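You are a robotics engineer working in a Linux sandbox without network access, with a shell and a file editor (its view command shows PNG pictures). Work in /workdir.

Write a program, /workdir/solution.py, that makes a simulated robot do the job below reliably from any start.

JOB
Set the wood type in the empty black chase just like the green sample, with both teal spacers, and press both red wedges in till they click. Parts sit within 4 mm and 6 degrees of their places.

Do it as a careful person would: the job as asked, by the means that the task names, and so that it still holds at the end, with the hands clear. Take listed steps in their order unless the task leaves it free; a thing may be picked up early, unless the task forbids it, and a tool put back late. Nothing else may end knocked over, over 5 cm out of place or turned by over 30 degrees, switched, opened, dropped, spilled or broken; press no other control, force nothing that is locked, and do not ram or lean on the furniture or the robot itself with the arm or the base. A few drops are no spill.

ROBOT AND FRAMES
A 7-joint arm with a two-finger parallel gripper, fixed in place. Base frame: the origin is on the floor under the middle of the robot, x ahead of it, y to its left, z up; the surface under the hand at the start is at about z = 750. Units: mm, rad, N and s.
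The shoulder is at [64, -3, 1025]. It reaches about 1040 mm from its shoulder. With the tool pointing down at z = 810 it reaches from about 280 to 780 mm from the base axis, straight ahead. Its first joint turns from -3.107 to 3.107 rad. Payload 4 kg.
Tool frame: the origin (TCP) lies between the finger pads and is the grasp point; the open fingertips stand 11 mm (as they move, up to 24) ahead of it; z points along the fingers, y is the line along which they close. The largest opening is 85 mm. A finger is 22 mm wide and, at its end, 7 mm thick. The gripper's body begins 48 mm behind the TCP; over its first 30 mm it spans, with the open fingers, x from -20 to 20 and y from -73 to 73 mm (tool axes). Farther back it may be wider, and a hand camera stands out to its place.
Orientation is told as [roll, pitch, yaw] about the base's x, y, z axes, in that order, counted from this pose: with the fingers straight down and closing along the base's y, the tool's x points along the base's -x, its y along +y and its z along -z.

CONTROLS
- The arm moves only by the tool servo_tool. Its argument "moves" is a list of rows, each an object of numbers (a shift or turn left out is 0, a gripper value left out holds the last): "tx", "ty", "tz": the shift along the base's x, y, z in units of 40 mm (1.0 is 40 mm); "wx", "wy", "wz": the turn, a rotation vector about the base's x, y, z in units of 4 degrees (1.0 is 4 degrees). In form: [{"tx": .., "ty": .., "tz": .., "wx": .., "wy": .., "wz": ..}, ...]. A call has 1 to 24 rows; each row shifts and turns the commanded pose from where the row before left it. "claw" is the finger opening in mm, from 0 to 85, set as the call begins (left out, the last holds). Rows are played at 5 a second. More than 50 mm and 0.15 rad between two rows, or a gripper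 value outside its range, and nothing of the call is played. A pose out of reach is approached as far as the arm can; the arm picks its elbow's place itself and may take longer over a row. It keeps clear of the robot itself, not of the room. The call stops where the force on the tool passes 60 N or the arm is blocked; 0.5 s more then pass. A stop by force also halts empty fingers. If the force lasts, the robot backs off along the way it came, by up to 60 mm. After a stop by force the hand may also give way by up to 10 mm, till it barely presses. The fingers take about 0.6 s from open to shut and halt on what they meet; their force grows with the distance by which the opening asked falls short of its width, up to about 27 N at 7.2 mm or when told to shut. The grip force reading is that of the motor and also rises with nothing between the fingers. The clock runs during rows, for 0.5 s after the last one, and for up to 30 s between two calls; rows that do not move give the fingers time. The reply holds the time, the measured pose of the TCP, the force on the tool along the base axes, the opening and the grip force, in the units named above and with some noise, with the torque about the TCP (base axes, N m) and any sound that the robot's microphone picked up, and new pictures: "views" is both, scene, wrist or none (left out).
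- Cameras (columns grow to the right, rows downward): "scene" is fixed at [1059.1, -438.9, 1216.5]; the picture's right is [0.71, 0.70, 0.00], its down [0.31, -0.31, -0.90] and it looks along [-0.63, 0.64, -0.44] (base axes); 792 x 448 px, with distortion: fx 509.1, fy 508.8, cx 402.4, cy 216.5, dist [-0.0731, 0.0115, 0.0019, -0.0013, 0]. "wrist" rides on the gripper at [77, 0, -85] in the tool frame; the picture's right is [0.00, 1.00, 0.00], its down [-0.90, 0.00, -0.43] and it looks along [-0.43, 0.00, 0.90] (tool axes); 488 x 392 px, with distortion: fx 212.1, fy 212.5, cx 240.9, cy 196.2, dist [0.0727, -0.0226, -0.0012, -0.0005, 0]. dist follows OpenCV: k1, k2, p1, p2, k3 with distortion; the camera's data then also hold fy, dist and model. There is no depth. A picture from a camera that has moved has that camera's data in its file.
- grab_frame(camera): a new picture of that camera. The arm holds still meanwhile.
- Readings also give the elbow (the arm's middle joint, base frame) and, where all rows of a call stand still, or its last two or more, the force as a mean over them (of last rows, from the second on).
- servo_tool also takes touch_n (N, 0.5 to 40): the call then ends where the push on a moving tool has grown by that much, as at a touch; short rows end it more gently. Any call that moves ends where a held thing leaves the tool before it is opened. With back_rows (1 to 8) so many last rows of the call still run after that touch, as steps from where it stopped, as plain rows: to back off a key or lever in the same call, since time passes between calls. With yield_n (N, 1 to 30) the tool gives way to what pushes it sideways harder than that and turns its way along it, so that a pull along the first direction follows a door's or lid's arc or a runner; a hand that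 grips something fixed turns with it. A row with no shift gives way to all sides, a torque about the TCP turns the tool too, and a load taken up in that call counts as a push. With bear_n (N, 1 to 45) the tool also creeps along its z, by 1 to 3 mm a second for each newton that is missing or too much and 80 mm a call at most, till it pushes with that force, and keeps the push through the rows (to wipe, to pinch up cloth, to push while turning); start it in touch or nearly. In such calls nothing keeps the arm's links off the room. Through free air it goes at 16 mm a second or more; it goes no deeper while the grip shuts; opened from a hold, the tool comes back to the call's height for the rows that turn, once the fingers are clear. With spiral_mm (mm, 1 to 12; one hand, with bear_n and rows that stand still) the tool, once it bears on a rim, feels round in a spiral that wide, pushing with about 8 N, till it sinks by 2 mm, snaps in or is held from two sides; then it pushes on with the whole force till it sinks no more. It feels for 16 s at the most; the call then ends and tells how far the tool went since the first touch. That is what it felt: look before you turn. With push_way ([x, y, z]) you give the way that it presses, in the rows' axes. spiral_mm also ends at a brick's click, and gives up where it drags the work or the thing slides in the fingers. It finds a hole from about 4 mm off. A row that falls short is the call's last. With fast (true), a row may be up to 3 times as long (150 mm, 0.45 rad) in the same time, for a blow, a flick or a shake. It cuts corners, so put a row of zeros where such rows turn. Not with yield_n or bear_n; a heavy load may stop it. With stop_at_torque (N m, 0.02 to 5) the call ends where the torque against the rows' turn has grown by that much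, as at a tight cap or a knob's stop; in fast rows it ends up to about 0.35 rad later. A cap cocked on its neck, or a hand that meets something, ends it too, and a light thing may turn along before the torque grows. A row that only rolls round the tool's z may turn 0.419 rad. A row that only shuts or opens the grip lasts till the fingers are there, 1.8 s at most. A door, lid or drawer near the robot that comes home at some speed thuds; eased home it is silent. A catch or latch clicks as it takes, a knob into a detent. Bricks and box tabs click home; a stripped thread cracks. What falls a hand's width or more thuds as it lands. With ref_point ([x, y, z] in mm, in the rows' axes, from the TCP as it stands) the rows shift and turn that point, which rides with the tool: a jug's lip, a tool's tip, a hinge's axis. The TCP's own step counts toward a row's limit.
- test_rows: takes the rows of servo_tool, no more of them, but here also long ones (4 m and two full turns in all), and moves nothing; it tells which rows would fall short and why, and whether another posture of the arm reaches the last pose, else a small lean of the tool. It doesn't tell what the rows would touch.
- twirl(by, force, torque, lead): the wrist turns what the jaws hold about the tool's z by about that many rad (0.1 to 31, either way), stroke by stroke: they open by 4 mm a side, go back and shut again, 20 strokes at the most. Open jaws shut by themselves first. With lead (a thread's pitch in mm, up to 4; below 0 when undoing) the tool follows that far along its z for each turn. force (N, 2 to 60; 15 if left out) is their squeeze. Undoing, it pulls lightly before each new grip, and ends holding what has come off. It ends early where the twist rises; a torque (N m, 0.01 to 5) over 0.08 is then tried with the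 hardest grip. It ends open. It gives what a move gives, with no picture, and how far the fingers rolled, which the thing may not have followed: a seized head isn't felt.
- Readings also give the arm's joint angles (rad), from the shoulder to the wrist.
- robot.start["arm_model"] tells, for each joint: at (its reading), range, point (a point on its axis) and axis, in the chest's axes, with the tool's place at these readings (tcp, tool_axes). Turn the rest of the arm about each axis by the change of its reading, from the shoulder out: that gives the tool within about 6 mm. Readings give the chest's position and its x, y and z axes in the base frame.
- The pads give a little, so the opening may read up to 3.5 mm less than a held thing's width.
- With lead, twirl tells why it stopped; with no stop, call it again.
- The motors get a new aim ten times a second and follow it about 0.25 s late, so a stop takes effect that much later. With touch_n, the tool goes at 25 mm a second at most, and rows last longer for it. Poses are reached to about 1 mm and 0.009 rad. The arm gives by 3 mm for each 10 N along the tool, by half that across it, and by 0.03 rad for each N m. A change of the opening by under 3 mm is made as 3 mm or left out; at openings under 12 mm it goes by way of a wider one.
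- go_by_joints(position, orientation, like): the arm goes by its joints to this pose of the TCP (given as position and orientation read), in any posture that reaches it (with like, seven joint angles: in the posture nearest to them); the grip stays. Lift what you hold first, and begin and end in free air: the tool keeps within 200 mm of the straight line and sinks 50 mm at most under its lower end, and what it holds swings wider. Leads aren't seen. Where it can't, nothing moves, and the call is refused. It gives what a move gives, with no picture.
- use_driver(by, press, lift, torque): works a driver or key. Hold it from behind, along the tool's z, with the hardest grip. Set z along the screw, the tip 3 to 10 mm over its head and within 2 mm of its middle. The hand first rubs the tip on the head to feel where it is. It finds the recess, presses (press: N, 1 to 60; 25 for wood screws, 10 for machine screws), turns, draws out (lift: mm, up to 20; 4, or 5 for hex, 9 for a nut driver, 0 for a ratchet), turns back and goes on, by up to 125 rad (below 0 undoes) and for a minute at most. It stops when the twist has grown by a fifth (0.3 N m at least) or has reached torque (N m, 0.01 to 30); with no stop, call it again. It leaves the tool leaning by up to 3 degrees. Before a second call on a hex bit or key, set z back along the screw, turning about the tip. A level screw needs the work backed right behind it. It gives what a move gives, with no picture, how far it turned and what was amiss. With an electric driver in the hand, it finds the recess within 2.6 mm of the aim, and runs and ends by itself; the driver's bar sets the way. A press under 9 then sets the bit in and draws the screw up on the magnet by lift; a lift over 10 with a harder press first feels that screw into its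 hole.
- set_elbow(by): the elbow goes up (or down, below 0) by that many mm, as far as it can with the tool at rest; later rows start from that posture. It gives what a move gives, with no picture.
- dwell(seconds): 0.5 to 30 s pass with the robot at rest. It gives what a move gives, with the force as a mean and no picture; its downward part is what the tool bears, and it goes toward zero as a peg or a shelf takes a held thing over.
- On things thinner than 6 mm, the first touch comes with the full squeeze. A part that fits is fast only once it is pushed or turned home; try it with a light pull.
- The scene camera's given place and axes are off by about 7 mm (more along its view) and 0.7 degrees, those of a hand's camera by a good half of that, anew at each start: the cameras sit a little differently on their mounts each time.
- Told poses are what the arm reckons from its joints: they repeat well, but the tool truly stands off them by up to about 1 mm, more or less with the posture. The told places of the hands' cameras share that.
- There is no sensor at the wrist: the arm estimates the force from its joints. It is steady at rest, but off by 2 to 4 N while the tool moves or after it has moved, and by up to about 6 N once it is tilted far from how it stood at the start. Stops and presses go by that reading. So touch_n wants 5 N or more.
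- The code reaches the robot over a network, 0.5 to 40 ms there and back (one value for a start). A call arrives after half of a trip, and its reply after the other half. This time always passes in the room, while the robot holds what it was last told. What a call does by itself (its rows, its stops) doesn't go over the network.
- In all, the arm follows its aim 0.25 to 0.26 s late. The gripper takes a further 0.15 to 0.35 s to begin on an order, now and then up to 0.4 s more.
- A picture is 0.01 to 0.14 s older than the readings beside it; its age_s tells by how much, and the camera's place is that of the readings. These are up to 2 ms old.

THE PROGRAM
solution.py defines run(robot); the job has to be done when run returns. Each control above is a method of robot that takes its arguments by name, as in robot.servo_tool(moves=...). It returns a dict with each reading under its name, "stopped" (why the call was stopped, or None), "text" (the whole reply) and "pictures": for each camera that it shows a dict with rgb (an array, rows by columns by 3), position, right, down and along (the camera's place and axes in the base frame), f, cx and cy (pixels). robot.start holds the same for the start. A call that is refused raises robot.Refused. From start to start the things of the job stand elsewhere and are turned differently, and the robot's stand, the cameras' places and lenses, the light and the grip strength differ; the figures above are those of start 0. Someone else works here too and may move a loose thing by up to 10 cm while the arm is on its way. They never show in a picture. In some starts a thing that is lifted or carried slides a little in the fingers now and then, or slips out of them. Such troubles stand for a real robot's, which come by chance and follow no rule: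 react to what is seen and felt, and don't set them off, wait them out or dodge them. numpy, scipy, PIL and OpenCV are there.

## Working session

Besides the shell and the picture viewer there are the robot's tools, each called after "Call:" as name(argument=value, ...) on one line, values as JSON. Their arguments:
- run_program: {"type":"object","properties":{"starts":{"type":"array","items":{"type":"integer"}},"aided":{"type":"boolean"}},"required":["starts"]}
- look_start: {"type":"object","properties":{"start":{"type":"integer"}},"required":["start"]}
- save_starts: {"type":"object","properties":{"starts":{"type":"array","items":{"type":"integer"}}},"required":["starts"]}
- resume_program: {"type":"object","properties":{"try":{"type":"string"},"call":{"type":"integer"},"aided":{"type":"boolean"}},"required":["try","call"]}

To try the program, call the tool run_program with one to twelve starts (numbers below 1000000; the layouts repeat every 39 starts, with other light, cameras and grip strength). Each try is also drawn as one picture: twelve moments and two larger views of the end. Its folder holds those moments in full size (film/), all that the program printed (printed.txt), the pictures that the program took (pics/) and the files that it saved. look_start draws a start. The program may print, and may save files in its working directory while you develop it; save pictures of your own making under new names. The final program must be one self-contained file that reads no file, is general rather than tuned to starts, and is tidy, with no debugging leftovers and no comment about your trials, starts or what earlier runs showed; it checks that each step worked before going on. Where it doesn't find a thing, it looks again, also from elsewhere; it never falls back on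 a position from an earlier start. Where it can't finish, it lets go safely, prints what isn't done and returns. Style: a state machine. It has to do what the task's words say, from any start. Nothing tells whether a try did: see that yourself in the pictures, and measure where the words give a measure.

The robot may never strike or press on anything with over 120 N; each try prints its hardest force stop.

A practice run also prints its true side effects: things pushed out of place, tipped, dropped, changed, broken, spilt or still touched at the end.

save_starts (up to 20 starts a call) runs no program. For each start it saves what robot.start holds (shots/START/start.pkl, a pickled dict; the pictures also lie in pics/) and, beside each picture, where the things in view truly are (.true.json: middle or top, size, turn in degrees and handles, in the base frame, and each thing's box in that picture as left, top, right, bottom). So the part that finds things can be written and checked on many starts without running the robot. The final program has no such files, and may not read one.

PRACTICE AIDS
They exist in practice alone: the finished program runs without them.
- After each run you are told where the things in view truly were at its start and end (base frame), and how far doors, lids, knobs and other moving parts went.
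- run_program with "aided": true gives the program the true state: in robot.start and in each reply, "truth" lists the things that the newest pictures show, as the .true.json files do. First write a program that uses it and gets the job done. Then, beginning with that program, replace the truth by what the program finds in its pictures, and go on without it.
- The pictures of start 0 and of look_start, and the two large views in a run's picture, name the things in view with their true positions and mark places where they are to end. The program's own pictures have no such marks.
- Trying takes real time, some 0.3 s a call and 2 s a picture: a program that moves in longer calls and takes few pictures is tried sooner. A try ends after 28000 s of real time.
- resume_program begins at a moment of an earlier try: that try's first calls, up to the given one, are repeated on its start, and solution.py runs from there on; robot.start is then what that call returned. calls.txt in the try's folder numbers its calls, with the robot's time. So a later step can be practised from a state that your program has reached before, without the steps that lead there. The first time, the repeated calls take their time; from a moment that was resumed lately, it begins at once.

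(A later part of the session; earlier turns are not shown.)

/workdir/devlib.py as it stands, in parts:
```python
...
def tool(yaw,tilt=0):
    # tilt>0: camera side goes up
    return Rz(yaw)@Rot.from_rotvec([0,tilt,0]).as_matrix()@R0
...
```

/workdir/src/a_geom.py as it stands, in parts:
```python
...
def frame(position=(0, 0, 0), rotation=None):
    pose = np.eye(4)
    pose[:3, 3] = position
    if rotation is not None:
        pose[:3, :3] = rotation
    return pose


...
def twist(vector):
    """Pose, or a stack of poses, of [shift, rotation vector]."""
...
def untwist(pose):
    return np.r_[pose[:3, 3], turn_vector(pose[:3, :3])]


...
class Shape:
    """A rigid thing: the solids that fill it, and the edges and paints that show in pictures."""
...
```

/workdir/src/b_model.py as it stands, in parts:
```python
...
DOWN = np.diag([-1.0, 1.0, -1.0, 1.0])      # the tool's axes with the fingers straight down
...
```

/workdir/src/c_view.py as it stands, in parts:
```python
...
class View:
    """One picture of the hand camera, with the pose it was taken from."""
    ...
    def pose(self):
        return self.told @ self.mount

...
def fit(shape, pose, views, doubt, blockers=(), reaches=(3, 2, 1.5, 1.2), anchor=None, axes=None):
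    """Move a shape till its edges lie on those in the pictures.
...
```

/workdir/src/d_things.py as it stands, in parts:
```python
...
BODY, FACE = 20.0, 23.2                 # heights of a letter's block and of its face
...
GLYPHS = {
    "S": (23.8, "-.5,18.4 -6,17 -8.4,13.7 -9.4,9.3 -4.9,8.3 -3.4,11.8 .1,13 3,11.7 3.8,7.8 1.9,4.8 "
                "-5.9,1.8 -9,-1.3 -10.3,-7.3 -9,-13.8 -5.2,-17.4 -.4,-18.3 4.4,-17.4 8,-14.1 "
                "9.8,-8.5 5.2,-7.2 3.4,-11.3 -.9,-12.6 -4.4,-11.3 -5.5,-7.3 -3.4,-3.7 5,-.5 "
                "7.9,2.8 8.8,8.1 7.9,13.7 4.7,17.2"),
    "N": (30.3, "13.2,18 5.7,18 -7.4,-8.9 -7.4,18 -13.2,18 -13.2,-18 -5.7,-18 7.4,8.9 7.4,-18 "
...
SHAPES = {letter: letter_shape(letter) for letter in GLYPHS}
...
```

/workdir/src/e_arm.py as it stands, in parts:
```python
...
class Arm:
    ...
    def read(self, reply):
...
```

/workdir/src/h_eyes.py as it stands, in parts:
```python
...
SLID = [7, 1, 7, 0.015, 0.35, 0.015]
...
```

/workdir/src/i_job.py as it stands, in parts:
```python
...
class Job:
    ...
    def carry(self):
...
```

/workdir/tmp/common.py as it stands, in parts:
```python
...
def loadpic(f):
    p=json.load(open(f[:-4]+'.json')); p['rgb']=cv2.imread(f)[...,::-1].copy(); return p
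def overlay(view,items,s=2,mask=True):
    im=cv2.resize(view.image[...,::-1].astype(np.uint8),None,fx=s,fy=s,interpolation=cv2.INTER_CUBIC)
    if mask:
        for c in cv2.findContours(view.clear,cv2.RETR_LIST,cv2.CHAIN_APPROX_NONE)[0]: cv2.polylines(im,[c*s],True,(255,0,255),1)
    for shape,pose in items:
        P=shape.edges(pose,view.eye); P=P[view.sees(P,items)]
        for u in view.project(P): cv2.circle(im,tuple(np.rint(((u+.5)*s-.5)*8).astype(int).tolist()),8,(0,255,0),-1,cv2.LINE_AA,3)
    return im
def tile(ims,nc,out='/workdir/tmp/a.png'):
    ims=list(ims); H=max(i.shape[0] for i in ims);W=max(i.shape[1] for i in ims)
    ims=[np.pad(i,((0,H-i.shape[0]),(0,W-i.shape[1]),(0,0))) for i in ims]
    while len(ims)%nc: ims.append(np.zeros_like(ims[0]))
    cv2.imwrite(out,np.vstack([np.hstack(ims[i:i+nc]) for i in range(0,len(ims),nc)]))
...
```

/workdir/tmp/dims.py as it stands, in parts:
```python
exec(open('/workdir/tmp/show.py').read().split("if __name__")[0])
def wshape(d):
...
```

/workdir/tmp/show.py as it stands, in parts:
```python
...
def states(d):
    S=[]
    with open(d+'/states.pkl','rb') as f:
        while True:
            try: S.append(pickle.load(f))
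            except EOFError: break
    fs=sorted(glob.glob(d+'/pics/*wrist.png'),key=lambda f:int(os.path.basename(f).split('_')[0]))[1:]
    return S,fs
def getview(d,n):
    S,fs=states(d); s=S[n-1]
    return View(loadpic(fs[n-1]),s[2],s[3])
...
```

```bash
cd /workdir && cat src/h_eyes.py
```

```text
# ---------------------------------------------------------------- looking

TRANSIT = TABLE + 105       # the empty hand's height on its way
ON_TABLE = [4, 4, 1.5, 0.03, 0.03, 0.1]
NEARBY = [7, 7, 3, 0.1, 0.1, 0.15]
ANYHOW = [14, 14, 10, 0.6, 0.6, 0.4]
FLAT = [3, 3, 0.15, 0.001, 0.001, 0.05]
AS_GRIPPED = [0.8, 0.8, 0.3, 0.008, 0.008, 0.008]
SLID = [7, 1, 7, 0.015, 0.35, 0.015]

# Azimuth in degrees and distance from the shoulder of the camera's stops, for two rounds.
SURVEYS = ([(azimuth, 700) for azimuth in range(-10, 81, 18)]
           + [(azimuth, 480) for azimuth in range(86, 0, -28)],
           [(azimuth, 590) for azimuth in range(-30, 111, 20)]
           + [(azimuth, 430) for azimuth in range(100, -13, -28)]
           + [(azimuth, 780) for azimuth in range(-18, 91, 18)])


class Eyes:
    """Takes pictures with the hand camera and keeps the things' poses up to date."""

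    def __init__(self, arm, planner, chase):
        self.arm, self.planner, self.chase = arm, planner, chase
        self.things = planner.things
        self.mount = np.eye(4)

    def snap(self, holding=False):
        view = View(self.arm.picture(), self.arm.gap + 5 * holding, self.mount)
        dbg_snap(self, view)  #DBG
        return view

    def visit(self, tool):
        self.arm.travel(tool, TRANSIT, claw=85.0)
        self.arm.lift_elbow()
        return self.snap()

    def survey(self, stops):
        views = []
        for azimuth, radius in stops:
            way = turn([0, 0, np.radians(azimuth)])[:, 0]
            eye = np.r_[(self.arm.shoulder + radius * way)[:2], TABLE + 285]
            tool = self.arm.compose(eye, 0.4 * np.cross(way, UP), 0)
            views.append(self.visit(tool @ frame(-CAMERA[:3, 3])))
        return views

    def look(self, point, height=190, aside=(0, 0), roll=None):
        """A picture of a point, with the camera that high above the table and so far aside."""
        eye = np.r_[point[:2] + aside, TABLE + height]
        now = self.arm.decompose(self.arm.pose)[2]
        rolls = span(2.1, 0.7) if roll is None else [roll]
        options = []
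        for outward, across, roll in product(span(0.6, 0.2), span(0.4, 0.2), rolls):
            lean = turn([0, 0, self.arm.azimuth(eye)]) @ [across, -outward, 0]
            tool = self.arm.compose(eye, lean, roll) @ frame(-CAMERA[:3, 3])
            x, y, z = carry(inv(tool @ CAMERA), point)
            off = np.hypot(x, y + 0.25 * z) / max(z, 1)
            options.append((4 * off ** 2 + 0.5 * norm(lean) + 0.15 * abs(roll - now), tool))
        for _, tool in sorted(options, key=lambda option: option[0]):
            if self.arm.strain(tool) < 0.7 and self.planner.headroom(tool, [85], None, 5.0) > 20:
                return self.visit(tool)
        if height > 400:
            raise Trouble("there is no place to look from")
        return self.look(point - 25 * unit(point - self.arm.shoulder), height + 30, aside)

    def blockers(self, thing):
        return [other.body for other in self.planner.others(thing)
                if norm(other.middle - thing.middle)
                < 25 + (norm(other.shape.size) + norm(thing.shape.size)) / 2]

    def spot(self, views, wanted, least=0.42, ups=None):
        """Search the pictures for things on the table, and return those that are found."""
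        kinds = {(thing.kind, tuple(up)) for thing in wanted for up in ups or [thing.up]}
        seen = [sighting for view in views for kind, up in sorted(kinds) for sighting in sightings(
            view, kind, resting(SHAPES[kind], np.array(up)), TABLE, view.eye,
            min(290, round(1.2 * (view.eye[2] - TABLE))), ON_TABLE)]
        found = []
        for worth, kind, pose in sorted(seen, key=lambda sighting: -sighting[0]):
            middle = carry(pose, SHAPES[kind].middle)
            there = [thing for thing in self.things
                     if thing.pose is not None and thing.covers(middle, 6)]
            for thing in there or wanted:
                if worth > least and thing.kind == kind and thing in wanted and thing not in found:
                    if there or thing.pose is None or not self.has_twin(thing):
                        dbg('spot', kind, worth, middle, None if thing.pose is None else norm(middle - thing.middle))  #DBG
                        self.put(thing, levelled(thing.shape, pose, TABLE))
                        found.append(thing)
                        break
        return found

    def has_twin(self, thing):
        return sum(other.kind == thing.kind and other.seat is None for other in self.things) > 1

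    def put(self, thing, pose):
        """Note a thing's pose; what is set in the chase goes with the chase."""
        thing.pose, thing.up = pose, up_axis(pose)
        if thing.kind != "sample":
            self.planner.extend(thing)
        for other in self.things:
            if thing is self.chase and other.seat is not None:
                other.pose = pose @ other.seat

    def measure(self, thing, pose, views, doubt, floor, tries=3000):
        """A fit near the pose expected, flat on the floor unless the pictures speak against it."""
        shape, blockers = thing.shape, self.blockers(thing)
        free = search(shape, pose, views, doubt, blockers, tries=tries)
        flat = fit(shape, levelled(shape, free.pose, floor), views, FLAT, blockers, (4, 3, 2, 1.5, 1.2))
        found = flat if flat.support > free.support - 0.07 else free
        worst = min(support(view, shape, found.pose, blockers) for view in views)
        colour = max(likeness(view, shape, found.pose, blockers) for view in views)
        dbg('measure', thing.kind, len(views), 'flat' if found is flat else 'FREE', 'sup', flat.support, free.support, found.count, 'worst', worst, 'col', colour, 'd', dbg_diff(pose, found.pose))  #DBG
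        return found if found.support > 0.58 and worst > 0.45 and colour > 0.55 else None

    def floor(self, thing):
        inside = self.chase.covers(thing.middle * [1, 1, 0] + [0, 0, TABLE + BED], 0)
        return TABLE + BED * inside

    def confirm(self, thing, views, doubt=NEARBY, tries=3000):
        found = self.measure(thing, thing.pose, views, doubt, self.floor(thing), tries)
        if found:
            self.put(thing, found.pose)
        return bool(found)

    def settle_ends(self, part, views):
        """Decide between the part's pose and the turned one that looks much like it."""
        middle = frame(part.shape.middle)
        axis = [np.pi, 0, 0] if part.kind == "wedge" else [0, 0, np.pi]
        fits = [self.measure(part, pose, views, [2, 2, 1, 0.03, 0.03, 0.04], self.floor(part), 500)
                for pose in (part.pose, part.pose @ middle @ spin(*axis) @ inv(middle))]
        dbg('ends', part.kind, [f and (round(float(f.support), 3), f.count) for f in fits])  #DBG
        if any(fits):
            self.put(part, max(filter(None, fits), key=lambda found: found.support).pose)

    def chase_in(self, views):
        """The chase's pose as these pictures show it, or None if it is not where it was."""
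        blockers = [thing.body for thing in self.planner.others(self.chase)]
        start = levelled(self.chase.shape, self.chase.pose, TABLE)
        for doubt, tries in (([2, 2, 0.7, 0.003, 0.003, 0.01], 300), ([9, 9, 0.7, 0.003, 0.003, 0.07], 4000)):
            found = search(self.chase.shape, start, views, doubt, blockers, tries=tries)
            dbg('chase', found.support, found.count, dbg_diff(self.chase.pose, found.pose))  #DBG
            if found.support > 0.55 and found.count > 40:
                self.put(self.chase, found.pose)
                return found.pose
        return None

    def in_hand(self, part, view):
        """The held part's pose: as it was gripped, unless the picture shows that it has slid."""
        axes = frame(part.middle, view.tool[:3, :3])
        doubt = np.array(SLID) * [1, 1, 1, 1, min(1, 70 / part.shape.size[0]), 1]
        slid = search(part.shape, part.pose, [view], doubt, axes=axes, tries=6000)
        held = fit(part.shape, part.pose, [view], AS_GRIPPED, axes=axes)
        found = held if held.support > slid.support - 0.08 else slid
        dbg('in_hand', part.kind, 'held' if found is held else 'SLID', held.support, slid.support, found.count, *[untwist(inv(axes) @ f.pose @ inv(part.pose) @ axes) * [1, 1, 1, 57.3, 57.3, 57.3] for f in (held, slid)])  #DBG
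        return found.pose if found.support > 0.5 else None

    def read_row(self, sample, views):
        """The kinds of type in the sample from left to right, or None if they cannot be read."""
        places = {}
        for kind in [*GLYPHS, "block"]:
            shape = SHAPES[kind]
            poses = sample.pose @ twist(grid(span(END - 8, 0.7), BACK - DEPTH / 2 + span(2, 1),
                                             [BED], [0], [0], [0]))
            top = np.flatnonzero(shape.points[:, 2] == shape.points[:, 2].max())[::2]
            scores = sum(edge_score(view, shape, poses, top) for view in views)
            ranked = [poses[index] for index in np.argsort(-scores)[:400:4]]
            pose = next((pose for pose in ranked
                         if max(likeness(view, shape, pose) for view in views) > 0.8), None)
            if pose is None:
                return None
            places[kind] = (inv(sample.pose) @ pose)[0, 3]
        row = sorted(places, key=places.get)
        dbg('row', {k: round(v, 1) for k, v in places.items()})  #DBG
        gaps = [places[b] - places[a] - (SHAPES[a].size[0] + SHAPES[b].size[0]) / 2
                for a, b in zip(row, row[1:])]
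        return row if np.abs(gaps).max() < 5 else None

    def bare(self, views, spots):
        """Those of the spots round which the pictures show nothing but the table."""
        votes = np.zeros(len(spots))
        ring = grid(span(24, 4), span(24, 4), [0])
        points = np.insert(spots, 2, TABLE, axis=1)[:, None] + ring
        for view in views:
            pixels = view.project(points)
            seen = view.look_up(view.clear, pixels).all(1)
            plain = paint(view.look_up(view.image, pixels), "table").mean(1) > 0.97
            votes += seen * np.where(plain, 1, -0.5)
        return spots[votes > 0]
```

```bash
cd /workdir && cat src/i_job.py; cat tmp/show.py; cat tmp/common.py
```

```text
# ---------------------------------------------------------------- the job

class Job:
    """The state machine: each state does one step, checks it and returns the next state."""

    def __init__(self, robot):
        self.arm = Arm(robot)
        self.chase, self.sample = Thing("chase"), Thing("sample")
        self.parts = [Thing(kind) for kind in [*GLYPHS, "block", "stick", "wedge", "wedge"]]
        self.planner = Planner(self.arm, [self.chase, self.sample, *self.parts])
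        self.eyes = Eyes(self.arm, self.planner, self.chase)
        self.row = None             # the type and the block, from left to right
        self.calibrated = False
        self.views = []
        self.part = self.plan = self.hold = None
        self.clicked = set()
        self.surveys = self.troubles = 0

    def run(self):
        state = self.survey
        while state:
            dbg('==', state.__name__, self.part and self.part.kind)  #DBG
            try:
                state = state()
            except (Trouble, self.arm.robot.Refused) as trouble:
                print(f"{state.__name__}: {trouble}")
                dbg('TROUBLE', trouble)  #DBG
                self.troubles += 1
                state = self.recover if self.troubles < 30 else self.finish if self.troubles < 33 else None

    def loose(self):
        return [part for part in self.parts if part.seat is None]

    # ---- getting to know the table

    def survey(self):
        self.surveys += 1
        if self.surveys > 7:
            return self.finish
        self.views = self.eyes.survey(SURVEYS[(self.surveys - 1) % 2])
        return self.take_stock if self.calibrated else self.calibrate

    def calibrate(self):
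        """Find out from the chase how the camera sits on the hand."""
        self.chase.pose = None
        if not self.eyes.spot(self.views, [self.chase], 0.35):
            return self.survey
        middle = self.chase.middle
        outward = unit((middle - self.arm.shoulder)[:2])
        views = [self.eyes.look(middle, 230, turn([0, 0, way])[:2, :2] @ outward * 70, roll)
                 for way, roll in ((0, -2), (2.5, -1.2), (0, 0), (np.pi, 0), (-2.5, 1.2), (0, 2))]
        pose = calibrate(self.chase.shape, levelled(self.chase.shape, self.chase.pose, TABLE),
                         views, self.eyes.mount)
        if pose is None:
            return self.survey
        dbg('mount', untwist(self.eyes.mount) * [1, 1, 1, 57.3, 57.3, 57.3], untwist(pose) * [1, 1, 1, 57.3, 57.3, 57.3])  #DBG
        self.eyes.put(self.chase, pose)
        self.calibrated = True
        return self.take_stock

    def take_stock(self):
        if self.sample.pose is None:
            self.eyes.spot(self.views, [self.sample], 0.25)
        if self.sample.pose is None:
            return self.survey
        self.eyes.spot(self.views, self.loose())
        if any(part.pose is None for part in self.parts):
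            return self.survey
        if not self.row:
            spots = grid(*(np.arange(low, high, 15.0) for low, high in zip(
                self.planner.corners.min(0), self.planner.corners.max(0))))
            self.planner.spots = self.eyes.bare(self.views, spots[self.planner.outside(spots) < -15])
        return self.choose if self.row else self.read_sample

    def read_sample(self):
        """Read the order of the type from the sample, and give each part its goal."""
        inward = unit((self.arm.shoulder - self.sample.middle)[:2])
        views = [self.eyes.look(self.sample.middle, 250, inward * 30)]
        found = search(self.sample.shape, self.sample.pose, views, [8, 8, 1, 0.005, 0.005, 0.05])
        self.eyes.put(self.sample, found.pose)
        kinds = self.eyes.read_row(self.sample, views)
        if not kinds:
            self.sample.pose = None
            return self.survey
        parts = {part.kind: part for part in self.parts}
        self.row, edge = [parts[kind] for kind in kinds], -END
        for part in self.row:
            part.goal = shift(edge + 0.12 + part.shape.size[0] / 2, BACK - DEPTH / 2, BED)
            edge += 0.12 + part.shape.size[0]
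        parts["stick"].goal = shift(0, BACK - DEPTH - 0.2 - SHAPES["stick"].size[1] / 2, BED)
        for wedge, x in zip(self.parts[-2:], POCKETS):
            wedge.goal = shift(x, FRONT + 0.9 + wedge.shape.size[1] / 2, BED)
        self.parts = self.row + self.parts[-3:]
        return self.choose

    # ---- one part

    def choose(self):
        if not self.loose():
            return self.press
        self.part = self.loose()[0]
        return self.locate

    def locate(self):
        part = self.part
        part.tries += 1
        if part.tries > 10:
            return self.finish
        self.views = [self.eyes.look(part.middle)]
        if not self.eyes.confirm(part, self.views):
            return self.seek
        self.eyes.spot(self.views, [other for other in self.loose() if other is not part], 0.55)
        if part.kind == "wedge":
            self.views += [self.eyes.look(part.middle, 150, part.pose[:2, 0] * side)
                           for side in (-90, 90)]
            if not self.eyes.confirm(part, self.views):
                return self.locate
        if part.kind in ("wedge", "S"):
            self.eyes.settle_ends(part, self.views)
        return self.approach

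    def seek(self):
        """The part is not where it was: look round that place, then all over the table."""
        part, last = self.part, self.part.pose
        middle = part.middle
        self.views.append(self.eyes.look(middle, 190, (60, -60)))
        if self.eyes.confirm(part, self.views, ANYHOW, 30000):
            return self.approach
        self.views.append(self.eyes.look(middle, 300))
        part.pose = None
        if self.eyes.spot(self.views, [part]):
            return self.locate
        part.pose = last
        return self.survey

    def approach(self):
        """Bring the open jaws over the part, and see that it is still there."""
        part = self.part
        self.plan = self.planner.plan(part, self.chase.pose @ part.goal)
        if not self.plan:
            raise Trouble(f"there is no way to take the {part.kind}")
        dbg('plan', self.plan.cost, self.plan.final, self.plan.opening, untwist(self.plan.grasp.pick @ DOWN), untwist(self.plan.target))  #DBG
        tool = part.pose @ self.plan.grasp.pick
        self.arm.travel(self.arm.raised(tool, tool[2, 3] + 45), TRANSIT, claw=float(self.plan.opening))
        self.arm.lift_elbow()
        if not self.eyes.confirm(part, self.views + [self.eyes.snap()], [2, 2, 2, 0.05, 0.05, 0.05]):
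            return self.locate
        return self.grip

    def grip(self):
        part, grasp = self.part, self.plan.grasp
        tool = part.pose @ grasp.pick
        self.arm.move(shift(z=20) @ tool)
        if self.arm.feel(tool) and self.arm.pose[2, 3] > tool[2, 3] + 1.5:
            raise Trouble(f"the fingers met something beside the {part.kind}")
        self.arm.set_gap(0)
        dbg('grip', self.arm.gap, dbg_diff(tool, self.arm.pose), self.arm.force)  #DBG
        if abs(self.arm.gap - grasp.width + 0.7) > 3:
            raise Trouble(f"the jaws did not get the {part.kind}")
        self.hold = grasp.hold
        return self.carry

    def over(self, pose):
        """The tool's pose with the held part at its carrying height over a pose."""
        height = HOVER + (24 if self.part.kind == "stick" else 0)
        return shift(z=TABLE + height - self.part.shape.outline(pose)[:, 2].min()) @ pose @ self.hold

    def target(self):
        """Where the held part is to be set down."""
        if not self.plan.final:
            return self.plan.target
        return min(self.part.alike(self.chase.pose @ self.part.goal), key=lambda pose: norm(
            pose[:3, :3] - self.plan.target[:3, :3]))

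    def held(self):
        self.part.pose = self.arm.pose @ inv(self.hold)
        return self.part.pose

    def carry(self):
        part, target = self.part, self.target()
        start = self.over(self.held())
        self.arm.rise(start[2, 3])
        if self.arm.stopped:
            raise Trouble(f"the {part.kind} did not come up ({self.arm.stopped})")
        low = shift(z=TABLE + HOVER - part.shape.outline(target)[:, 2].min()) @ target @ self.hold
        self.arm.travel(self.arm.raised(low, 0), self.over(target)[2, 3], step=25.0)
        return self.inspect

    def inspect(self):
        """See how the part lies in the jaws, and where the chase is under it."""
        part = self.part
        view = self.eyes.snap(holding=True)
        self.held()
        pose = self.eyes.in_hand(part, view)
        if pose is not None:
            part.pose, self.hold = pose, inv(pose) @ self.arm.pose
        if not self.plan.final:
            return self.set_down
        if pose is None:
            raise Trouble(f"the {part.kind} is not seen in the jaws")
        self.seen_chase = self.eyes.chase_in([view])
        if self.seen_chase is None:
            raise Trouble("the chase is not where it was")
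        return self.insert

    def set_down(self):
        part, target = self.part, self.target()
        self.arm.move(shift(z=12) @ target @ self.hold)
        self.arm.feel(shift(z=-0.5) @ target @ self.hold, step=2.5)
        dbg('set_down', dbg_diff(target, self.held()), self.arm.stopped, self.arm.force)  #DBG
        if self.held()[2, 3] > target[2, 3] + 5:
            raise Trouble(f"something is under the {part.kind}")
        self.release()
        self.eyes.put(part, levelled(part.shape, part.pose, TABLE))
        return self.locate

    def release(self):
        self.held()
        self.arm.set_gap(self.plan.grasp.width + 7)
        self.hold = None
        self.arm.rise(self.arm.pose[2, 3] + 45)

    def way_in(self, drop):
        """The part's poses on its way in, as offsets from its goal along the chase's axes."""
        part = self.part
        if part not in self.row:
            half = part.shape.size[0] / 2
            slant, aside = spin(y=-3 / half), -1.5 if part.kind == "stick" else 0
            high = max(RIM - BED + 0.8, drop + 1)
            wall = half - (END if part.kind == "stick" else POCKET_HALF)
            return [shift(2.5, aside, HOVER - BED - 4) @ slant, shift(2.5, aside, high) @ slant,
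                    shift(wall + 0.2, aside, high) @ slant, shift(wall / 2, aside, drop),
                    shift(0, 0, drop)]
        before = self.row[self.row.index(part) - 1]
        aside = 2.5 if part is self.row[0] else 2.5 + max(0, before.seat[0, 3] - before.goal[0, 3])
        way = [shift(aside, -2.5, HOVER - BED)]
        if part is self.row[-1]:
            way += [shift(x, -2.5, RIM - BED + 2.5) for x in (aside, 0)]
            aside = 0.7
        return way + [shift(aside, -2.5, drop), shift(0, 0, drop)]

    def insert(self):
        part, target = self.part, self.target()
        drop = self.planner.drop(part, self.plan.grasp._replace(hold=self.hold), target)
        dbg('drop', drop)  #DBG
        if drop > DROPS.get(part.kind, 3.5) + 1.5 or self.arm.strain(target @ self.hold) > 1.2:
            raise Trouble(f"the {part.kind} lies badly in the jaws")
        goal = self.seen_chase @ part.goal
        turned = frame(rotation=inv(self.chase.pose)[:3, :3] @ target[:3, :3])
        first, *way = [goal @ step @ turned @ self.hold for step in self.way_in(max(drop, 1.0))]
        self.arm.move(first)
        for tool in way:
            touched = self.arm.feel(tool, step=3.0)
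            dbg('leg', dbg_diff(goal @ turned, self.held()), dbg_diff(tool, self.arm.pose)[:3], self.arm.stopped, self.arm.force)  #DBG
            if touched and self.arm.pose[2, 3] > max(tool[2, 3], way[-1][2, 3] + 2) + 1.5:
                raise Trouble(f"the {part.kind} met something on its way in")
        self.release()
        return self.verify

    def verify(self):
        part = self.part
        view = self.eyes.snap()
        part.pose = self.target()
        chase = self.eyes.chase_in([view])
        found = chase is not None and self.eyes.measure(
            part, part.pose, [view], [3, 3, 0.5, 0.02, 0.005, 0.07], carry(chase, part.goal[:3, 3])[2] + (part.kind == "wedge"))
        if not found:
            return self.locate
        seat = min(part.alike(inv(chase) @ found.pose), key=lambda pose: -pose[0, 0])
        dbg('seat', part.kind, dbg_diff(part.goal, seat))  #DBG
        part.seat = seat
        self.eyes.put(self.chase, chase)
        return self.choose

    # ---- locking up

    def press(self):
        wedges = [wedge for wedge in self.parts[-2:] if wedge not in self.clicked]
        if not wedges:
            return self.finish
        wedge = self.part = wedges[0]
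        wedge.tries += 1
        if wedge.tries > 12:
            return self.finish
        top = self.chase.pose @ wedge.goal @ shift(z=wedge.shape.size[2])
        tools = [top @ spin(z=yaw) @ DOWN @ spin(y=lean) @ shift(z=-fingertip(0) - 11 * abs(np.sin(lean)))
                 for lean in span(0.27, 0.09) for yaw in (0, np.pi)]
        tool = min(tools, key=lambda tool: self.planner.strain(tool) + 4 * tilt(tool))
        self.arm.travel(shift(z=22) @ tool, TRANSIT, claw=0.0)
        self.arm.feel(shift(z=-1) @ tool)
        dbg('touch', dbg_diff(tool, self.arm.pose), self.arm.stopped, self.arm.force, self.arm.clicked)  #DBG
        for _ in range(16):
            if self.arm.clicked or self.arm.force[2] > 42:
                break
            self.arm.call([np.r_[0, 0, -2.0, 0, 0, 0]])
            dbg('press', dbg_diff(tool, self.arm.pose), self.arm.stopped, self.arm.force, self.arm.clicked)  #DBG
        if self.arm.clicked:
            self.clicked.add(wedge)
        self.arm.rise(TRANSIT)
        if wedge not in self.clicked:
            raise Trouble("the wedge did not click")
        return self.press

    def recover(self):
        """Put down what the hand holds, or else draw it back, and start on that part anew."""
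        part = self.part
        self.arm.set_gap(self.arm.aim)
        if self.hold is not None and self.arm.gap > self.plan.grasp.width - 5:
            self.held()
            self.plan = self.planner.put_down(part, self.plan.grasp._replace(hold=self.hold)) or self.plan
            return self.carry
        if self.hold is not None:
            self.eyes.put(part, levelled(part.shape, self.held(), TABLE))
        elif self.arm.aim == 0 and self.arm.gap > 3:
            self.arm.set_gap(min(85, self.arm.gap + 7))
        self.hold = None
        self.arm.rise(TRANSIT)
        return self.choose if self.row else self.survey

    def finish(self):
        self.arm.rise(TRANSIT)
        self.eyes.look(self.chase.middle, 230)
        left = [f"set the {part.kind}" for part in self.loose()]
        left += ["press a wedge home"] * (2 - len(self.clicked))
        print("Not done: " + ", ".join(left) + "." if left else "Done.")


def run(robot):
    Job(robot).run()
exec(open('/workdir/tmp/common.py').read())
def states(d):
    S=[]
    with open(d+'/states.pkl','rb') as f:
        while True:
            try: S.append(pickle.load(f))
            except EOFError: break
    fs=sorted(glob.glob(d+'/pics/*wrist.png'),key=lambda f:int(os.path.basename(f).split('_')[0]))[1:]
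    return S,fs
def getview(d,n):
    S,fs=states(d); s=S[n-1]
    return View(loadpic(fs[n-1]),s[2],s[3])
if __name__=='__main__':
    d=glob.glob('/workdir/runs/'+sys.argv[1])[0]; sc=float(sys.argv[2]); ov=int(sys.argv[3])
    S,fs=states(d); ims=[]
    for n in map(int,sys.argv[4:]):
        v=getview(d,n); th=S[min(n,len(S)-1) if ov==2 else n-1][4]
        im=overlay(v,[(SHAPES[k],P) for k,P,_ in th if P is not None] if ov else [],sc if sc!=int(sc) else int(sc),mask=False)
        cv2.putText(im,str(n),(5,20),0,.7,(0,255,255),2); ims.append(im)
    tile(ims,min(len(ims),max(1,int(1990/(488*sc)))))
import glob,json,pickle,sys,os,time
for f in ('head','z_dbg','a_geom','b_model','c_view','d_things','e_arm','f_find','g_plan','h_eyes'): exec(open(f'/workdir/src/{f}.py').read())
np.set_printoptions(suppress=True,linewidth=200,precision=3)
def loadpic(f):
    p=json.load(open(f[:-4]+'.json')); p['rgb']=cv2.imread(f)[...,::-1].copy(); return p
def overlay(view,items,s=2,mask=True):
    im=cv2.resize(view.image[...,::-1].astype(np.uint8),None,fx=s,fy=s,interpolation=cv2.INTER_CUBIC)
    if mask:
        for c in cv2.findContours(view.clear,cv2.RETR_LIST,cv2.CHAIN_APPROX_NONE)[0]: cv2.polylines(im,[c*s],True,(255,0,255),1)
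    for shape,pose in items:
        P=shape.edges(pose,view.eye); P=P[view.sees(P,items)]
        for u in view.project(P): cv2.circle(im,tuple(np.rint(((u+.5)*s-.5)*8).astype(int).tolist()),8,(0,255,0),-1,cv2.LINE_AA,3)
    return im
def tile(ims,nc,out='/workdir/tmp/a.png'):
    ims=list(ims); H=max(i.shape[0] for i in ims);W=max(i.shape[1] for i in ims)
    ims=[np.pad(i,((0,H-i.shape[0]),(0,W-i.shape[1]),(0,0))) for i in ims]
    while len(ims)%nc: ims.append(np.zeros_like(ims[0]))
    cv2.imwrite(out,np.vstack([np.hstack(ims[i:i+nc]) for i in range(0,len(ims),nc)]))
sys.path.insert(0,'/workdir/tmp')
import lay
def truth(s):
    out=[]
    for t in lay.things(s%39):
        n=t['name']; c=np.array(t['centre'],float); P=shift(c[0],c[1],t['foot_top_z'][0])@spin(z=np.radians(t['yaw']))
        if n.startswith('letter'): out.append((n.split()[1].upper(),P))
        elif n.startswith('spacing'): out.append((n.split()[1],P))
        elif n=='red wedge': out.append(('wedge',P@shift(z=5.85)@spin(x=np.pi/2)@shift(z=-11.5)))
        elif n=='black chase': out.append(('chase',P))
    return out
```

View /workdir/start0/pics/000_scene.png

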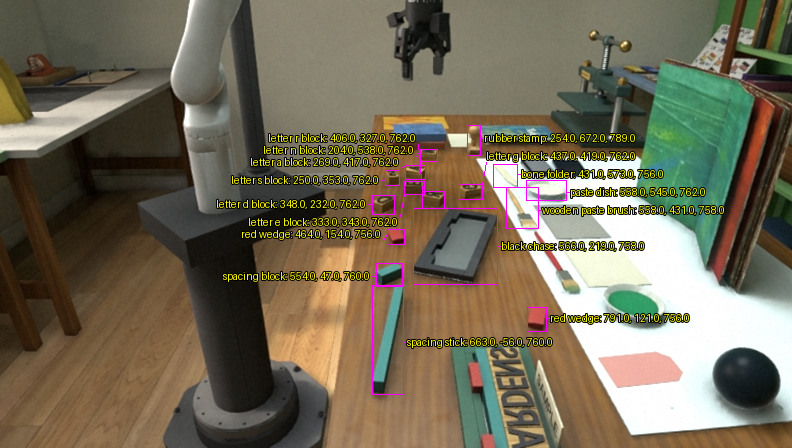

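```bash
cd /workdir && ls runs | tail -15; for s in 80; do echo "#### $s"; grep -v "^snap\|^leg\|^==" runs/015_start$s/debug.txt | head -120 | cut -c1-190; done
```

```text
013_start41
013_start59
014_start41
015_start78
015_start79
015_start80
015_start81
015_start82
015_start83
015_start84
015_start85
015_start86
015_start87
015_start88
015_start89
#### 80
spot chase 0.66 [571.8 280.1 760.0] None
mount [4.3 -0.7 1.9 0.1 0.0 -0.0] [574.7 276.5 750.0 0.0 -0.0 -63.1]
spot sample 0.63 [868.1 -3.6 776.4] None
spot D 0.84 [486.5 422.2 759.1] None
spot G 0.80 [361.4 367.4 758.2] None
spot A 0.80 [300.3 387.4 758.7] None
spot N 0.78 [193.5 614.0 758.9] None
spot wedge 0.78 [474.6 192.8 753.9] None
spot S 0.76 [285.1 518.4 758.9] None
spot wedge 0.76 [750.3 135.2 755.7] None
spot R 0.72 [206.3 435.4 759.2] None
spot block 0.71 [845.6 154.0 759.1] None
spot stick 0.70 [715.6 -26.1 757.6] None
spot E 0.65 [415.0 236.1 759.0] None
row {'S': np.float64(-91.7), 'N': np.float64(-64.4), 'E': np.float64(-39.2), 'D': np.float64(-14.7), 'R': np.float64(12.6), 'A': np.float64(40.6), 'G': np.float64(72.1), 'block': np.float64(
measure S 1 flat sup 0.95 0.99 189 worst 0.98 col 1.00 d [1.0 0.9 -0.0 -0.0 -0.0 -0.2]
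spot A 0.64 [300.6 386.9 759.5] 0.80
measure S 1 flat sup 0.95 0.98 189 worst 0.98 col 1.00 d [-0.0 0.0 0.0 0.0 0.0 -0.0]
measure S 1 flat sup 0.67 0.68 189 worst 0.70 col 0.82 d [-0.0 0.1 -0.0 -0.0 -0.0 -0.1]
ends S [(0.947, 189), (0.672, 189)]
plan 0.00 True 58.00 [0.0 0.0 34.0 0.0 0.0 0.0] [545.3 366.2 755.0 0.0 -0.0 -1.1]
measure S 2 flat sup 0.85 0.91 430 worst 0.86 col 1.00 d [0.3 -0.1 0.1 0.0 -0.0 0.8]
grip 42.10 [0.3 -0.2 -0.1 0.2 0.4 -0.1] [-0.5 -0.7 0.8]
in_hand S held 0.83 0.85 241 [-0.8 -0.0 0.3 -0.1 0.1 0.1] [-1.1 -0.0 0.7 -0.2 -0.1 0.1]
chase 0.85 224 [1.3 0.5 -0.9 -0.0 -0.0 -0.1]
drop 1.05
chase 0.86 300 [0.0 -0.2 -0.5 0.0 -0.0 -0.0]
measure S 1 flat sup 0.94 0.95 202 worst 0.96 col 0.99 d [1.1 -0.3 -0.4 0.0 -0.0 -0.3]
seat S [1.1 -0.2 0.0 -0.0 0.0 -0.3]
measure N 1 flat sup 0.96 0.99 238 worst 0.97 col 1.00 d [-1.3 2.2 0.0 0.0 -0.0 0.6]
plan 0.00 True 58.00 [0.0 0.0 34.0 0.0 0.0 0.0] [558.6 340.9 753.6 0.0 -0.0 -1.1]
measure N 2 FREE sup 0.65 0.85 530 worst 0.89 col 1.00 d [0.1 -0.0 1.8 -0.3 0.2 0.1]
grip 42.10 [-0.1 -0.3 0.2 0.2 0.4 0.2] [-0.6 -0.2 0.1]
in_hand N held 0.66 0.68 292 [-1.7 -0.0 0.4 0.2 -0.4 -0.3] [-2.3 -0.0 1.1 -0.5 -1.8 -0.1]
chase 0.87 274 [0.1 0.3 0.1 0.0 -0.0 0.1]
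drop 0.87
chase 0.85 343 [-0.4 -0.3 -0.1 0.0 0.0 -0.0]
measure N 1 FREE sup 0.76 0.97 240 worst 0.93 col 1.00 d [1.0 -1.0 1.1 -0.9 -2.0 -0.8]
seat N [1.3 -0.7 1.1 -0.9 -2.0 -0.8]
measure E 1 flat sup 0.98 1.00 186 worst 0.98 col 1.00 d [-0.7 0.4 -0.0 0.0 -0.0 -0.4]
spot wedge 0.82 [475.4 192.9 755.3] 0.94
plan 0.24 True 58.00 [4.0 0.0 34.0 0.0 0.0 0.0] [569.9 318.2 753.7 0.0 -0.0 -1.1]
measure E 2 flat sup 0.86 0.89 424 worst 0.92 col 1.00 d [0.2 -0.0 0.2 -0.0 -0.0 0.2]
grip 42.50 [-0.4 -0.4 -0.9 -0.0 0.4 0.0] [0.1 0.3 1.3]
in_hand E held 0.71 0.75 238 [-1.4 -0.2 0.3 0.4 -0.2 -0.4] [-2.0 -0.1 1.5 0.1 -0.1 -1.0]
chase 0.82 328 [-0.5 0.2 0.3 -0.1 -0.0 0.0]
drop 0.89
chase 0.86 400 [-0.4 -0.2 0.0 0.0 0.1 0.0]
measure E 1 flat sup 0.92 0.97 160 worst 0.96 col 1.00 d [0.4 -0.2 0.1 0.0 0.0 -0.7]
seat E [0.7 0.1 0.1 -0.0 -0.1 -0.8]
measure D 1 flat sup 0.95 0.96 208 worst 0.97 col 1.00 d [1.6 -1.0 -0.1 -0.0 -0.0 0.3]
spot G 0.58 [360.4 366.6 758.4] 2.06
plan 0.00 True 58.00 [0.0 0.0 34.0 0.0 0.0 0.0] [580.5 297.0 754.0 0.0 0.0 -1.1]
measure D 2 flat sup 0.94 0.93 470 worst 0.91 col 1.00 d [-0.0 0.1 -0.1 -0.0 -0.0 -0.0]
grip 42.10 [-0.2 -0.8 -0.7 -0.1 -0.3 -0.0] [-1.3 -0.5 0.0]
in_hand D held 0.63 0.69 262 [-1.1 -0.2 0.1 0.2 0.1 -0.4] [-1.8 -0.1 1.3 0.0 0.4 -0.3]
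chase 0.86 346 [0.0 -0.1 0.2 0.1 -0.1 0.0]
drop 1.17
chase 0.88 413 [-0.2 0.2 -0.1 -0.0 0.0 -0.0]
measure D 1 flat sup 0.97 0.99 210 worst 0.98 col 0.99 d [0.1 -0.2 0.0 -0.1 0.0 -0.1]
seat D [0.2 -0.4 0.1 -0.1 0.0 -0.0]
measure R 1 FREE sup 0.84 1.00 263 worst 1.00 col 0.99 d [1.8 0.8 -0.3 -0.2 -5.9 0.2]
spot A 0.69 [300.7 386.7 759.3] 0.69
spot G 0.61 [361.2 367.3 759.7] 1.10
plan 0.00 True 58.00 [0.0 0.0 34.0 0.0 0.0 0.0] [592.6 273.1 754.1 0.0 -0.0 -1.1]
measure R 2 FREE sup 0.69 0.91 474 worst 0.90 col 0.99 d [-0.5 -0.2 1.2 -0.4 2.1 -0.2]
grip 42.10 [-0.1 0.4 -0.8 0.0 0.2 0.1] [-0.7 -0.8 1.2]
in_hand R SLID 0.65 0.74 263 [-0.0 -0.4 0.2 -0.1 -0.1 0.2] [-1.5 -0.3 2.8 0.2 3.5 0.0]
chase 0.83 321 [0.4 0.1 0.3 0.0 0.2 0.1]
drop 7.65
TROUBLE the R lies badly in the jaws
in_hand R held 0.73 0.79 263 [1.2 -0.3 -0.1 0.0 0.4 -0.1] [1.3 -0.3 -0.3 -0.0 3.2 0.0]
set_down [0.5 0.0 -0.7 0.0 -0.2 0.1] None [-0.9 -0.2 2.4]
measure R 1 flat sup 1.00 0.99 209 worst 0.99 col 1.00 d [-1.0 -0.5 0.0 -0.0 0.0 0.1]
spot A 0.67 [300.6 387.1 759.9] 0.36
plan 0.00 True 58.00 [0.0 0.0 34.0 0.0 0.0 0.0] [592.9 272.9 754.4 0.0 0.0 -1.1]
measure R 2 flat sup 0.94 0.96 472 worst 0.90 col 1.00 d [0.0 0.1 0.0 0.0 -0.0 -0.0]
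grip 42.10 [-0.4 -0.3 -0.9 -0.0 0.1 -0.3] [-0.0 -0.1 0.6]
in_hand R held 0.73 0.76 263 [-1.2 -0.4 0.4 0.4 -0.4 -0.5] [-2.1 -0.2 1.6 0.0 -0.6 -0.6]
chase 0.83 318 [0.1 0.0 -0.1 -0.1 0.0 -0.0]
drop 9.37
TROUBLE the R lies badly in the jaws
in_hand R SLID 0.66 0.80 263 [0.8 -0.5 0.4 0.0 1.2 -0.1] [0.3 -0.5 1.7 0.2 2.7 -0.1]
set_down [1.1 0.5 -0.4 -0.1 -0.4 0.1] None [0.3 -0.5 2.9]
measure R 1 flat sup 1.00 1.00 209 worst 1.00 col 1.00 d [-1.4 -0.5 0.0 -0.0 0.0 -0.2]
spot A 0.65 [300.7 387.0 760.0] 0.08
plan 0.00 True 58.00 [0.0 0.0 34.0 0.0 0.0 0.0] [592.9 272.7 754.3 0.0 0.0 -1.1]
measure R 2 flat sup 0.92 0.96 472 worst 0.92 col 1.00 d [-0.0 0.1 -0.1 0.0 -0.0 0.2]
grip 42.10 [-0.0 0.1 -0.4 -0.1 -0.4 0.3] [0.1 -0.3 1.1]
in_hand R held 0.71 0.77 263 [-1.2 -0.2 0.3 0.3 0.1 -0.2] [-1.8 -0.1 1.2 0.2 0.4 -0.3]
chase 0.83 310 [-0.1 0.2 0.0 0.0 -0.1 0.1]
drop 9.48
TROUBLE the R lies badly in the jaws
in_hand R SLID 0.65 0.79 263 [0.6 -0.5 0.1 -0.0 1.1 0.2] [0.3 -0.6 0.7 0.6 2.9 0.3]
set_down [-0.2 0.2 -0.3 -0.3 -0.1 -0.3] None [-0.6 -0.7 3.9]
measure R 1 flat sup 0.99 1.00 211 worst 0.99 col 1.00 d [-1.4 -0.3 0.0 -0.0 0.0 -0.1]
spot A 0.65 [300.6 386.9 759.8] 0.21
plan 0.00 True 58.00 [0.0 0.0 34.0 0.0 0.0 0.0] [593.1 272.9 754.3 0.0 0.0 -1.1]
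measure R 2 flat sup 0.95 0.98 474 worst 0.95 col 1.00 d [0.0 0.1 -0.0 0.0 -0.0 -0.1]
grip 42.10 [0.2 -0.2 -0.3 -0.0 -0.1 -0.2] [-0.1 -1.1 1.4]
in_hand R held 0.76 0.83 263 [-1.8 0.0 0.3 0.4 -0.6 -0.2] [-2.5 0.1 1.2 -0.2 -1.8 -0.0]
chase 0.81 313 [0.2 -0.1 0.2 -0.0 0.1 -0.0]
drop 9.34
TROUBLE the R lies badly in the jaws
in_hand R held 0.87 0.80 263 [0.8 -0.5 0.4 0.1 -0.4 0.0] [0.5 -0.6 0.9 0.0 -0.6 0.2]
set_down [-0.3 0.1 -0.4 -0.0 0.2 -0.1] None [-0.3 0.4 1.8]
measure R 1 flat sup 1.00 1.00 209 worst 1.00 col 1.00 d [-0.8 -0.9 0.0 -0.0 0.0 0.1]
spot A 0.68 [300.6 387.1 760.2] 0.23
plan 0.00 True 58.00 [0.0 0.0 34.0 0.0 0.0 0.0] [593.1 272.6 754.5 0.0 0.0 -1.1]
measure R 2 flat sup 0.93 0.97 472 worst 0.90 col 1.00 d [0.0 0.1 -0.0 -0.0 -0.0 0.0]
grip 42.10 [0.1 -0.3 0.1 0.1 -0.2 0.1] [-0.2 -0.0 1.8]
in_hand R held 0.75 0.71 263 [-1.2 0.0 0.0 0.2 0.1 -0.0] [-1.4 0.1 0.4 0.1 0.1 -0.1]
chase 0.82 316 [0.3 0.1 -0.3 -0.1 -0.1 -0.0]
drop 9.72
TROUBLE the R lies badly in the jaws
in_hand R held 0.73 0.79 263 [0.8 -0.8 0.1 -0.2 1.3 0.2] [0.6 -0.8 0.8 -0.0 2.6 0.1]
set_down [0.0 0.2 -0.0 -0.1 -0.3 0.3] None [0.2 1.0 3.6]
measure R 1 flat sup 1.00 1.00 209 worst 1.00 col 1.00 d [-0.4 -0.4 0.0 -0.0 0.0 0.1]
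spot A 0.65 [300.9 387.0 759.9] 0.34
plan 0.00 True 58.00 [0.0 0.0 34.0 0.0 0.0 0.0] [593.3 272.5 754.1 -0.0 0.0 -1.1]
```

```bash
cd /workdir && grep -B1 "in_hand R" runs/015_start80/debug.txt | grep snap | head -8; cat > tmp/crop.py <<'E'
exec(open('/workdir/tmp/show.py').read().split("if __name__")[0])
d=glob.glob('/workdir/runs/'+sys.argv[1])[0]; sc=int(sys.argv[2]); ov=int(sys.argv[3]); x0,y0,x1,y1=map(int,sys.argv[4].split(','))
S,fs=states(d); ims=[]
for n in map(int,sys.argv[5:]):
    v=getview(d,n); th=S[min(n,len(S)-1) if ov==2 else n-1][4]
    im=overlay(v,[(SHAPES[k],P) for k,P,_ in th if P is not None] if ov else [],sc,mask=False)[y0*sc:y1*sc,x0*sc:x1*sc].copy()
    cv2.putText(im,str(n),(5,20),0,.7,(0,255,255),2); ims.append(im)
tile(ims,min(len(ims),max(1,int(1990/((x1-x0)*sc)))))
E
```

```text
snap 36 cpu 28.86
snap 37 cpu 29.57
snap 40 cpu 30.87
snap 41 cpu 31.50
snap 44 cpu 32.50
snap 45 cpu 33.05
snap 48 cpu 34.22
snap 49 cpu 34.69
```

```bash
cd /workdir && python tmp/crop.py 015_start80 6 1 160,150,320,330 40 41
```

```text
(no output)
```

View /workdir/tmp/a.png

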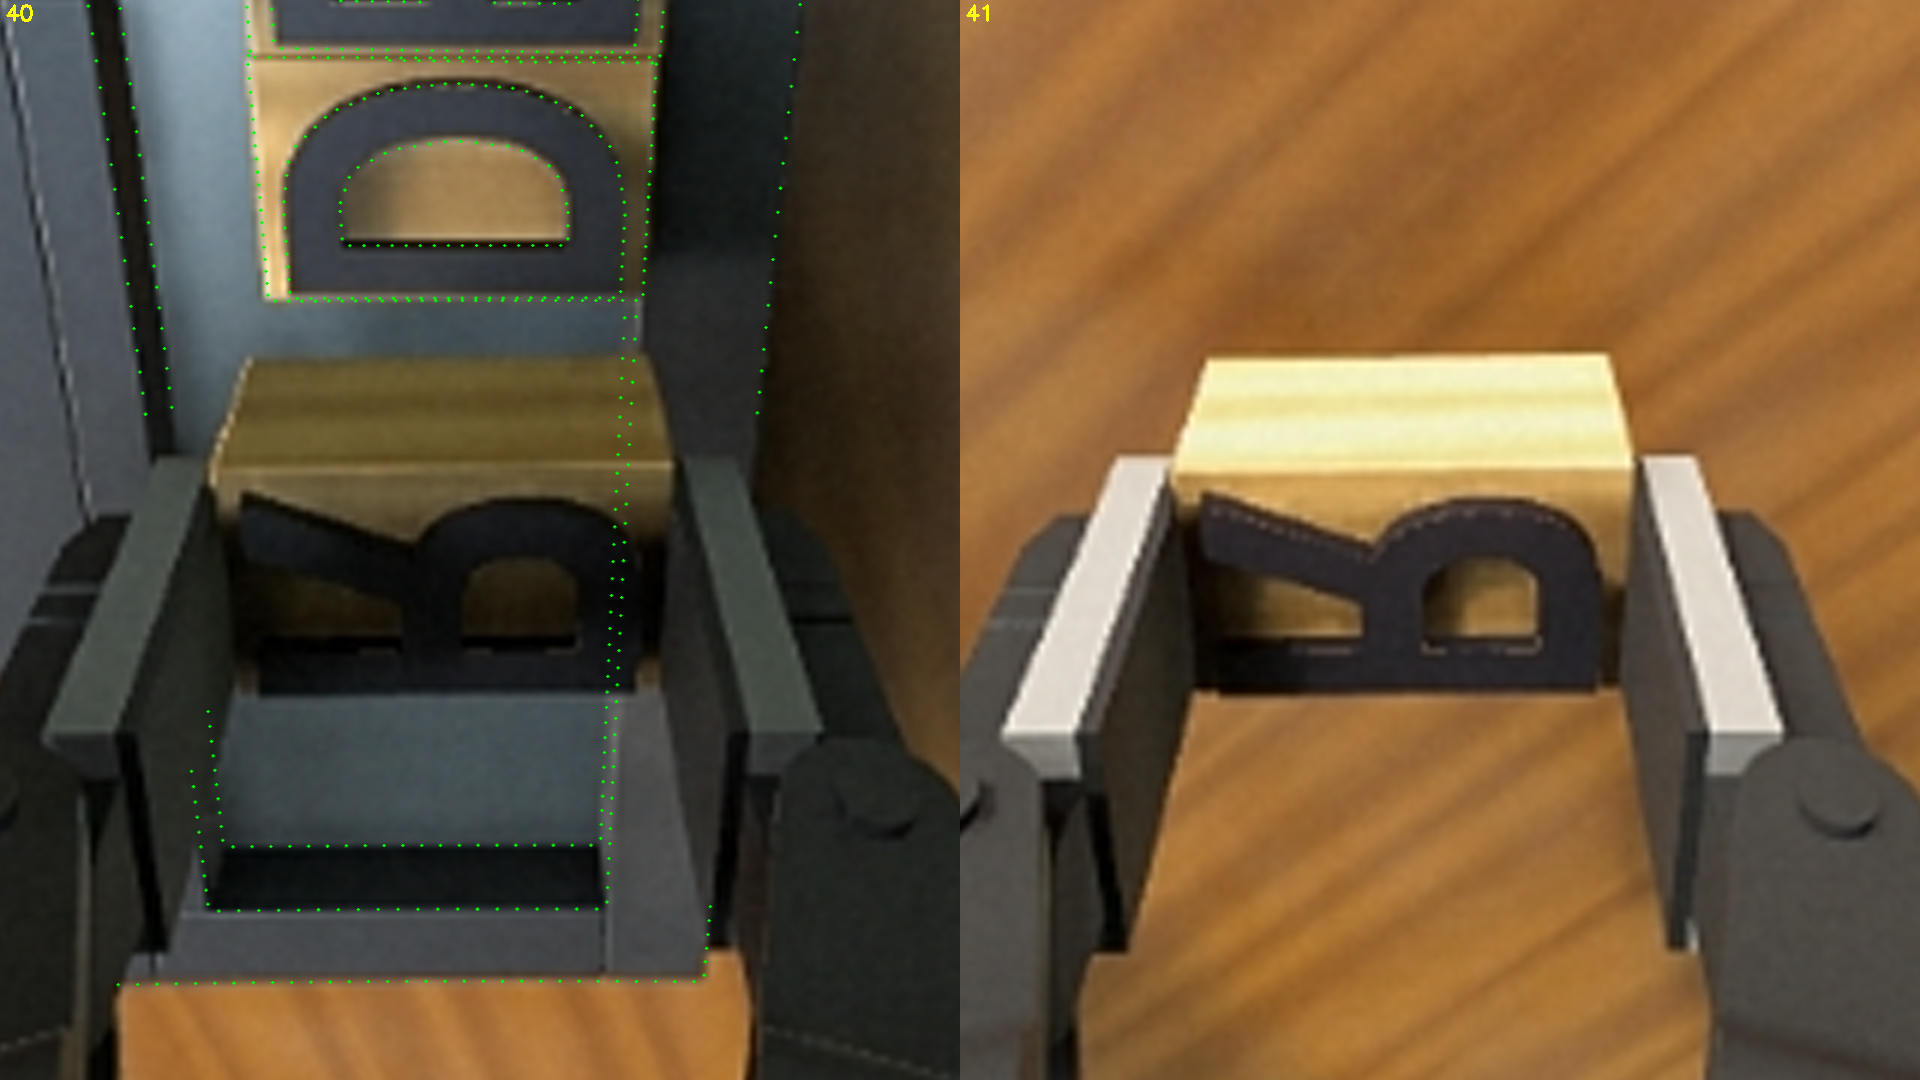

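```bash
cd /workdir && cat > tmp/inh.py <<'E'
exec(open('/workdir/tmp/show.py').read().split("if __name__")[0])
def inhand_cases(globpat):
    out=[]
    for d in sorted(glob.glob('/workdir/runs/'+globpat)):
        S,fs=states(d); L=open(d+'/debug.txt').read().split('\n'); hold=None; n=None; first=False
        for l in L:
            w=l.replace('[',' ').replace(']',' ').split()
            if not w: continue
            if w[0]=='snap': n=int(w[1])
            if w[0]=='plan': 
                hold=twist(np.array(w[4:10],float))@DOWN; first=True
            if w[0]=='in_hand' and first:
                first=False
                v=View(loadpic(fs[n-1]),S[n-1][2],S[n-1][3])
                out.append((os.path.basename(d),n,w[1],v,v.tool@inv(hold)))
    return out
if __name__=='__main__':
    C=[c for c in inhand_cases('015*') if c[2] in GLYPHS]
    print(len(C))
    C=C[::3]
    for ink in (0,1.3,2.0,2.6,3.2):
      for face in (22.6,23.2,23.8):
        def edges(self,pose,eye):
            outward = np.cross(self.ways, [0, 0, 1])
            facing = ((carry(inv(pose), eye) - self.points) * outward).sum(1) > 0
            return carry(pose, self.points - np.outer(self.inked & facing, [0, 0, ink])+np.outer(self.inked,[0,0,face-FACE]))
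        Shape.edges=edges
        R=[]
        for d,n,k,v,P in C:
            ax=frame(carry(P,SHAPES[k].middle),v.tool[:3,:3])
            f=fit(SHAPES[k],P,[v],np.array(SLID),axes=ax,reaches=(4,3,2,1.5,1.2))
            R.append(np.r_[f.support,untwist(inv(ax)@f.pose@inv(P)@ax)*[1,1,1,57.3,57.3,57.3]])
        R=np.array(R); print(ink,face,np.median(R,0).round(2),R[:,0].mean().round(3))
E
python tmp/inh.py
```

```text
119
0 22.6 [ 0.79 -0.42  0.4  -0.7  -0.06 -0.08  0.03] 0.791
0 23.2 [ 0.78 -0.75  0.42  0.07 -0.04 -0.51 -0.1 ] 0.766
0 23.8 [ 0.75 -1.01  0.46  0.45 -0.   -1.14 -0.07] 0.748
1.3 22.6 [ 0.8  -0.64  0.43 -0.56 -0.06 -0.4  -0.01] 0.799
1.3 23.2 [ 0.78 -0.78  0.43 -0.03  0.04 -0.87 -0.03] 0.786
1.3 23.8 [ 0.76 -0.76  0.46  0.23 -0.01 -1.46 -0.01] 0.76
2.0 22.6 [ 0.86 -0.4   0.38 -0.76 -0.01  0.42  0.01] 0.844
2.0 23.2 [ 0.84 -0.79  0.44 -0.01  0.02 -0.28 -0.04] 0.832
2.0 23.8 [ 0.8  -0.93  0.46  0.48  0.01 -0.62  0.01] 0.799
2.6 22.6 [ 0.83 -0.57  0.39 -0.72 -0.01  1.43  0.03] 0.835
2.6 23.2 [ 0.83 -0.74  0.41 -0.05  0.02  0.47 -0.05] 0.829
2.6 23.8 [ 0.8  -0.93  0.45  0.24  0.04 -0.29 -0.06] 0.802
3.2 22.6 [ 0.84 -0.56  0.38 -0.51  0.04  1.13 -0.02] 0.825
3.2 23.2 [ 0.76 -0.67  0.42 -0.28  0.05  1.47 -0.01] 0.773
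3.2 23.8 [ 0.75 -0.79  0.44 -0.11  0.02  0.5  -0.03] 0.749
```

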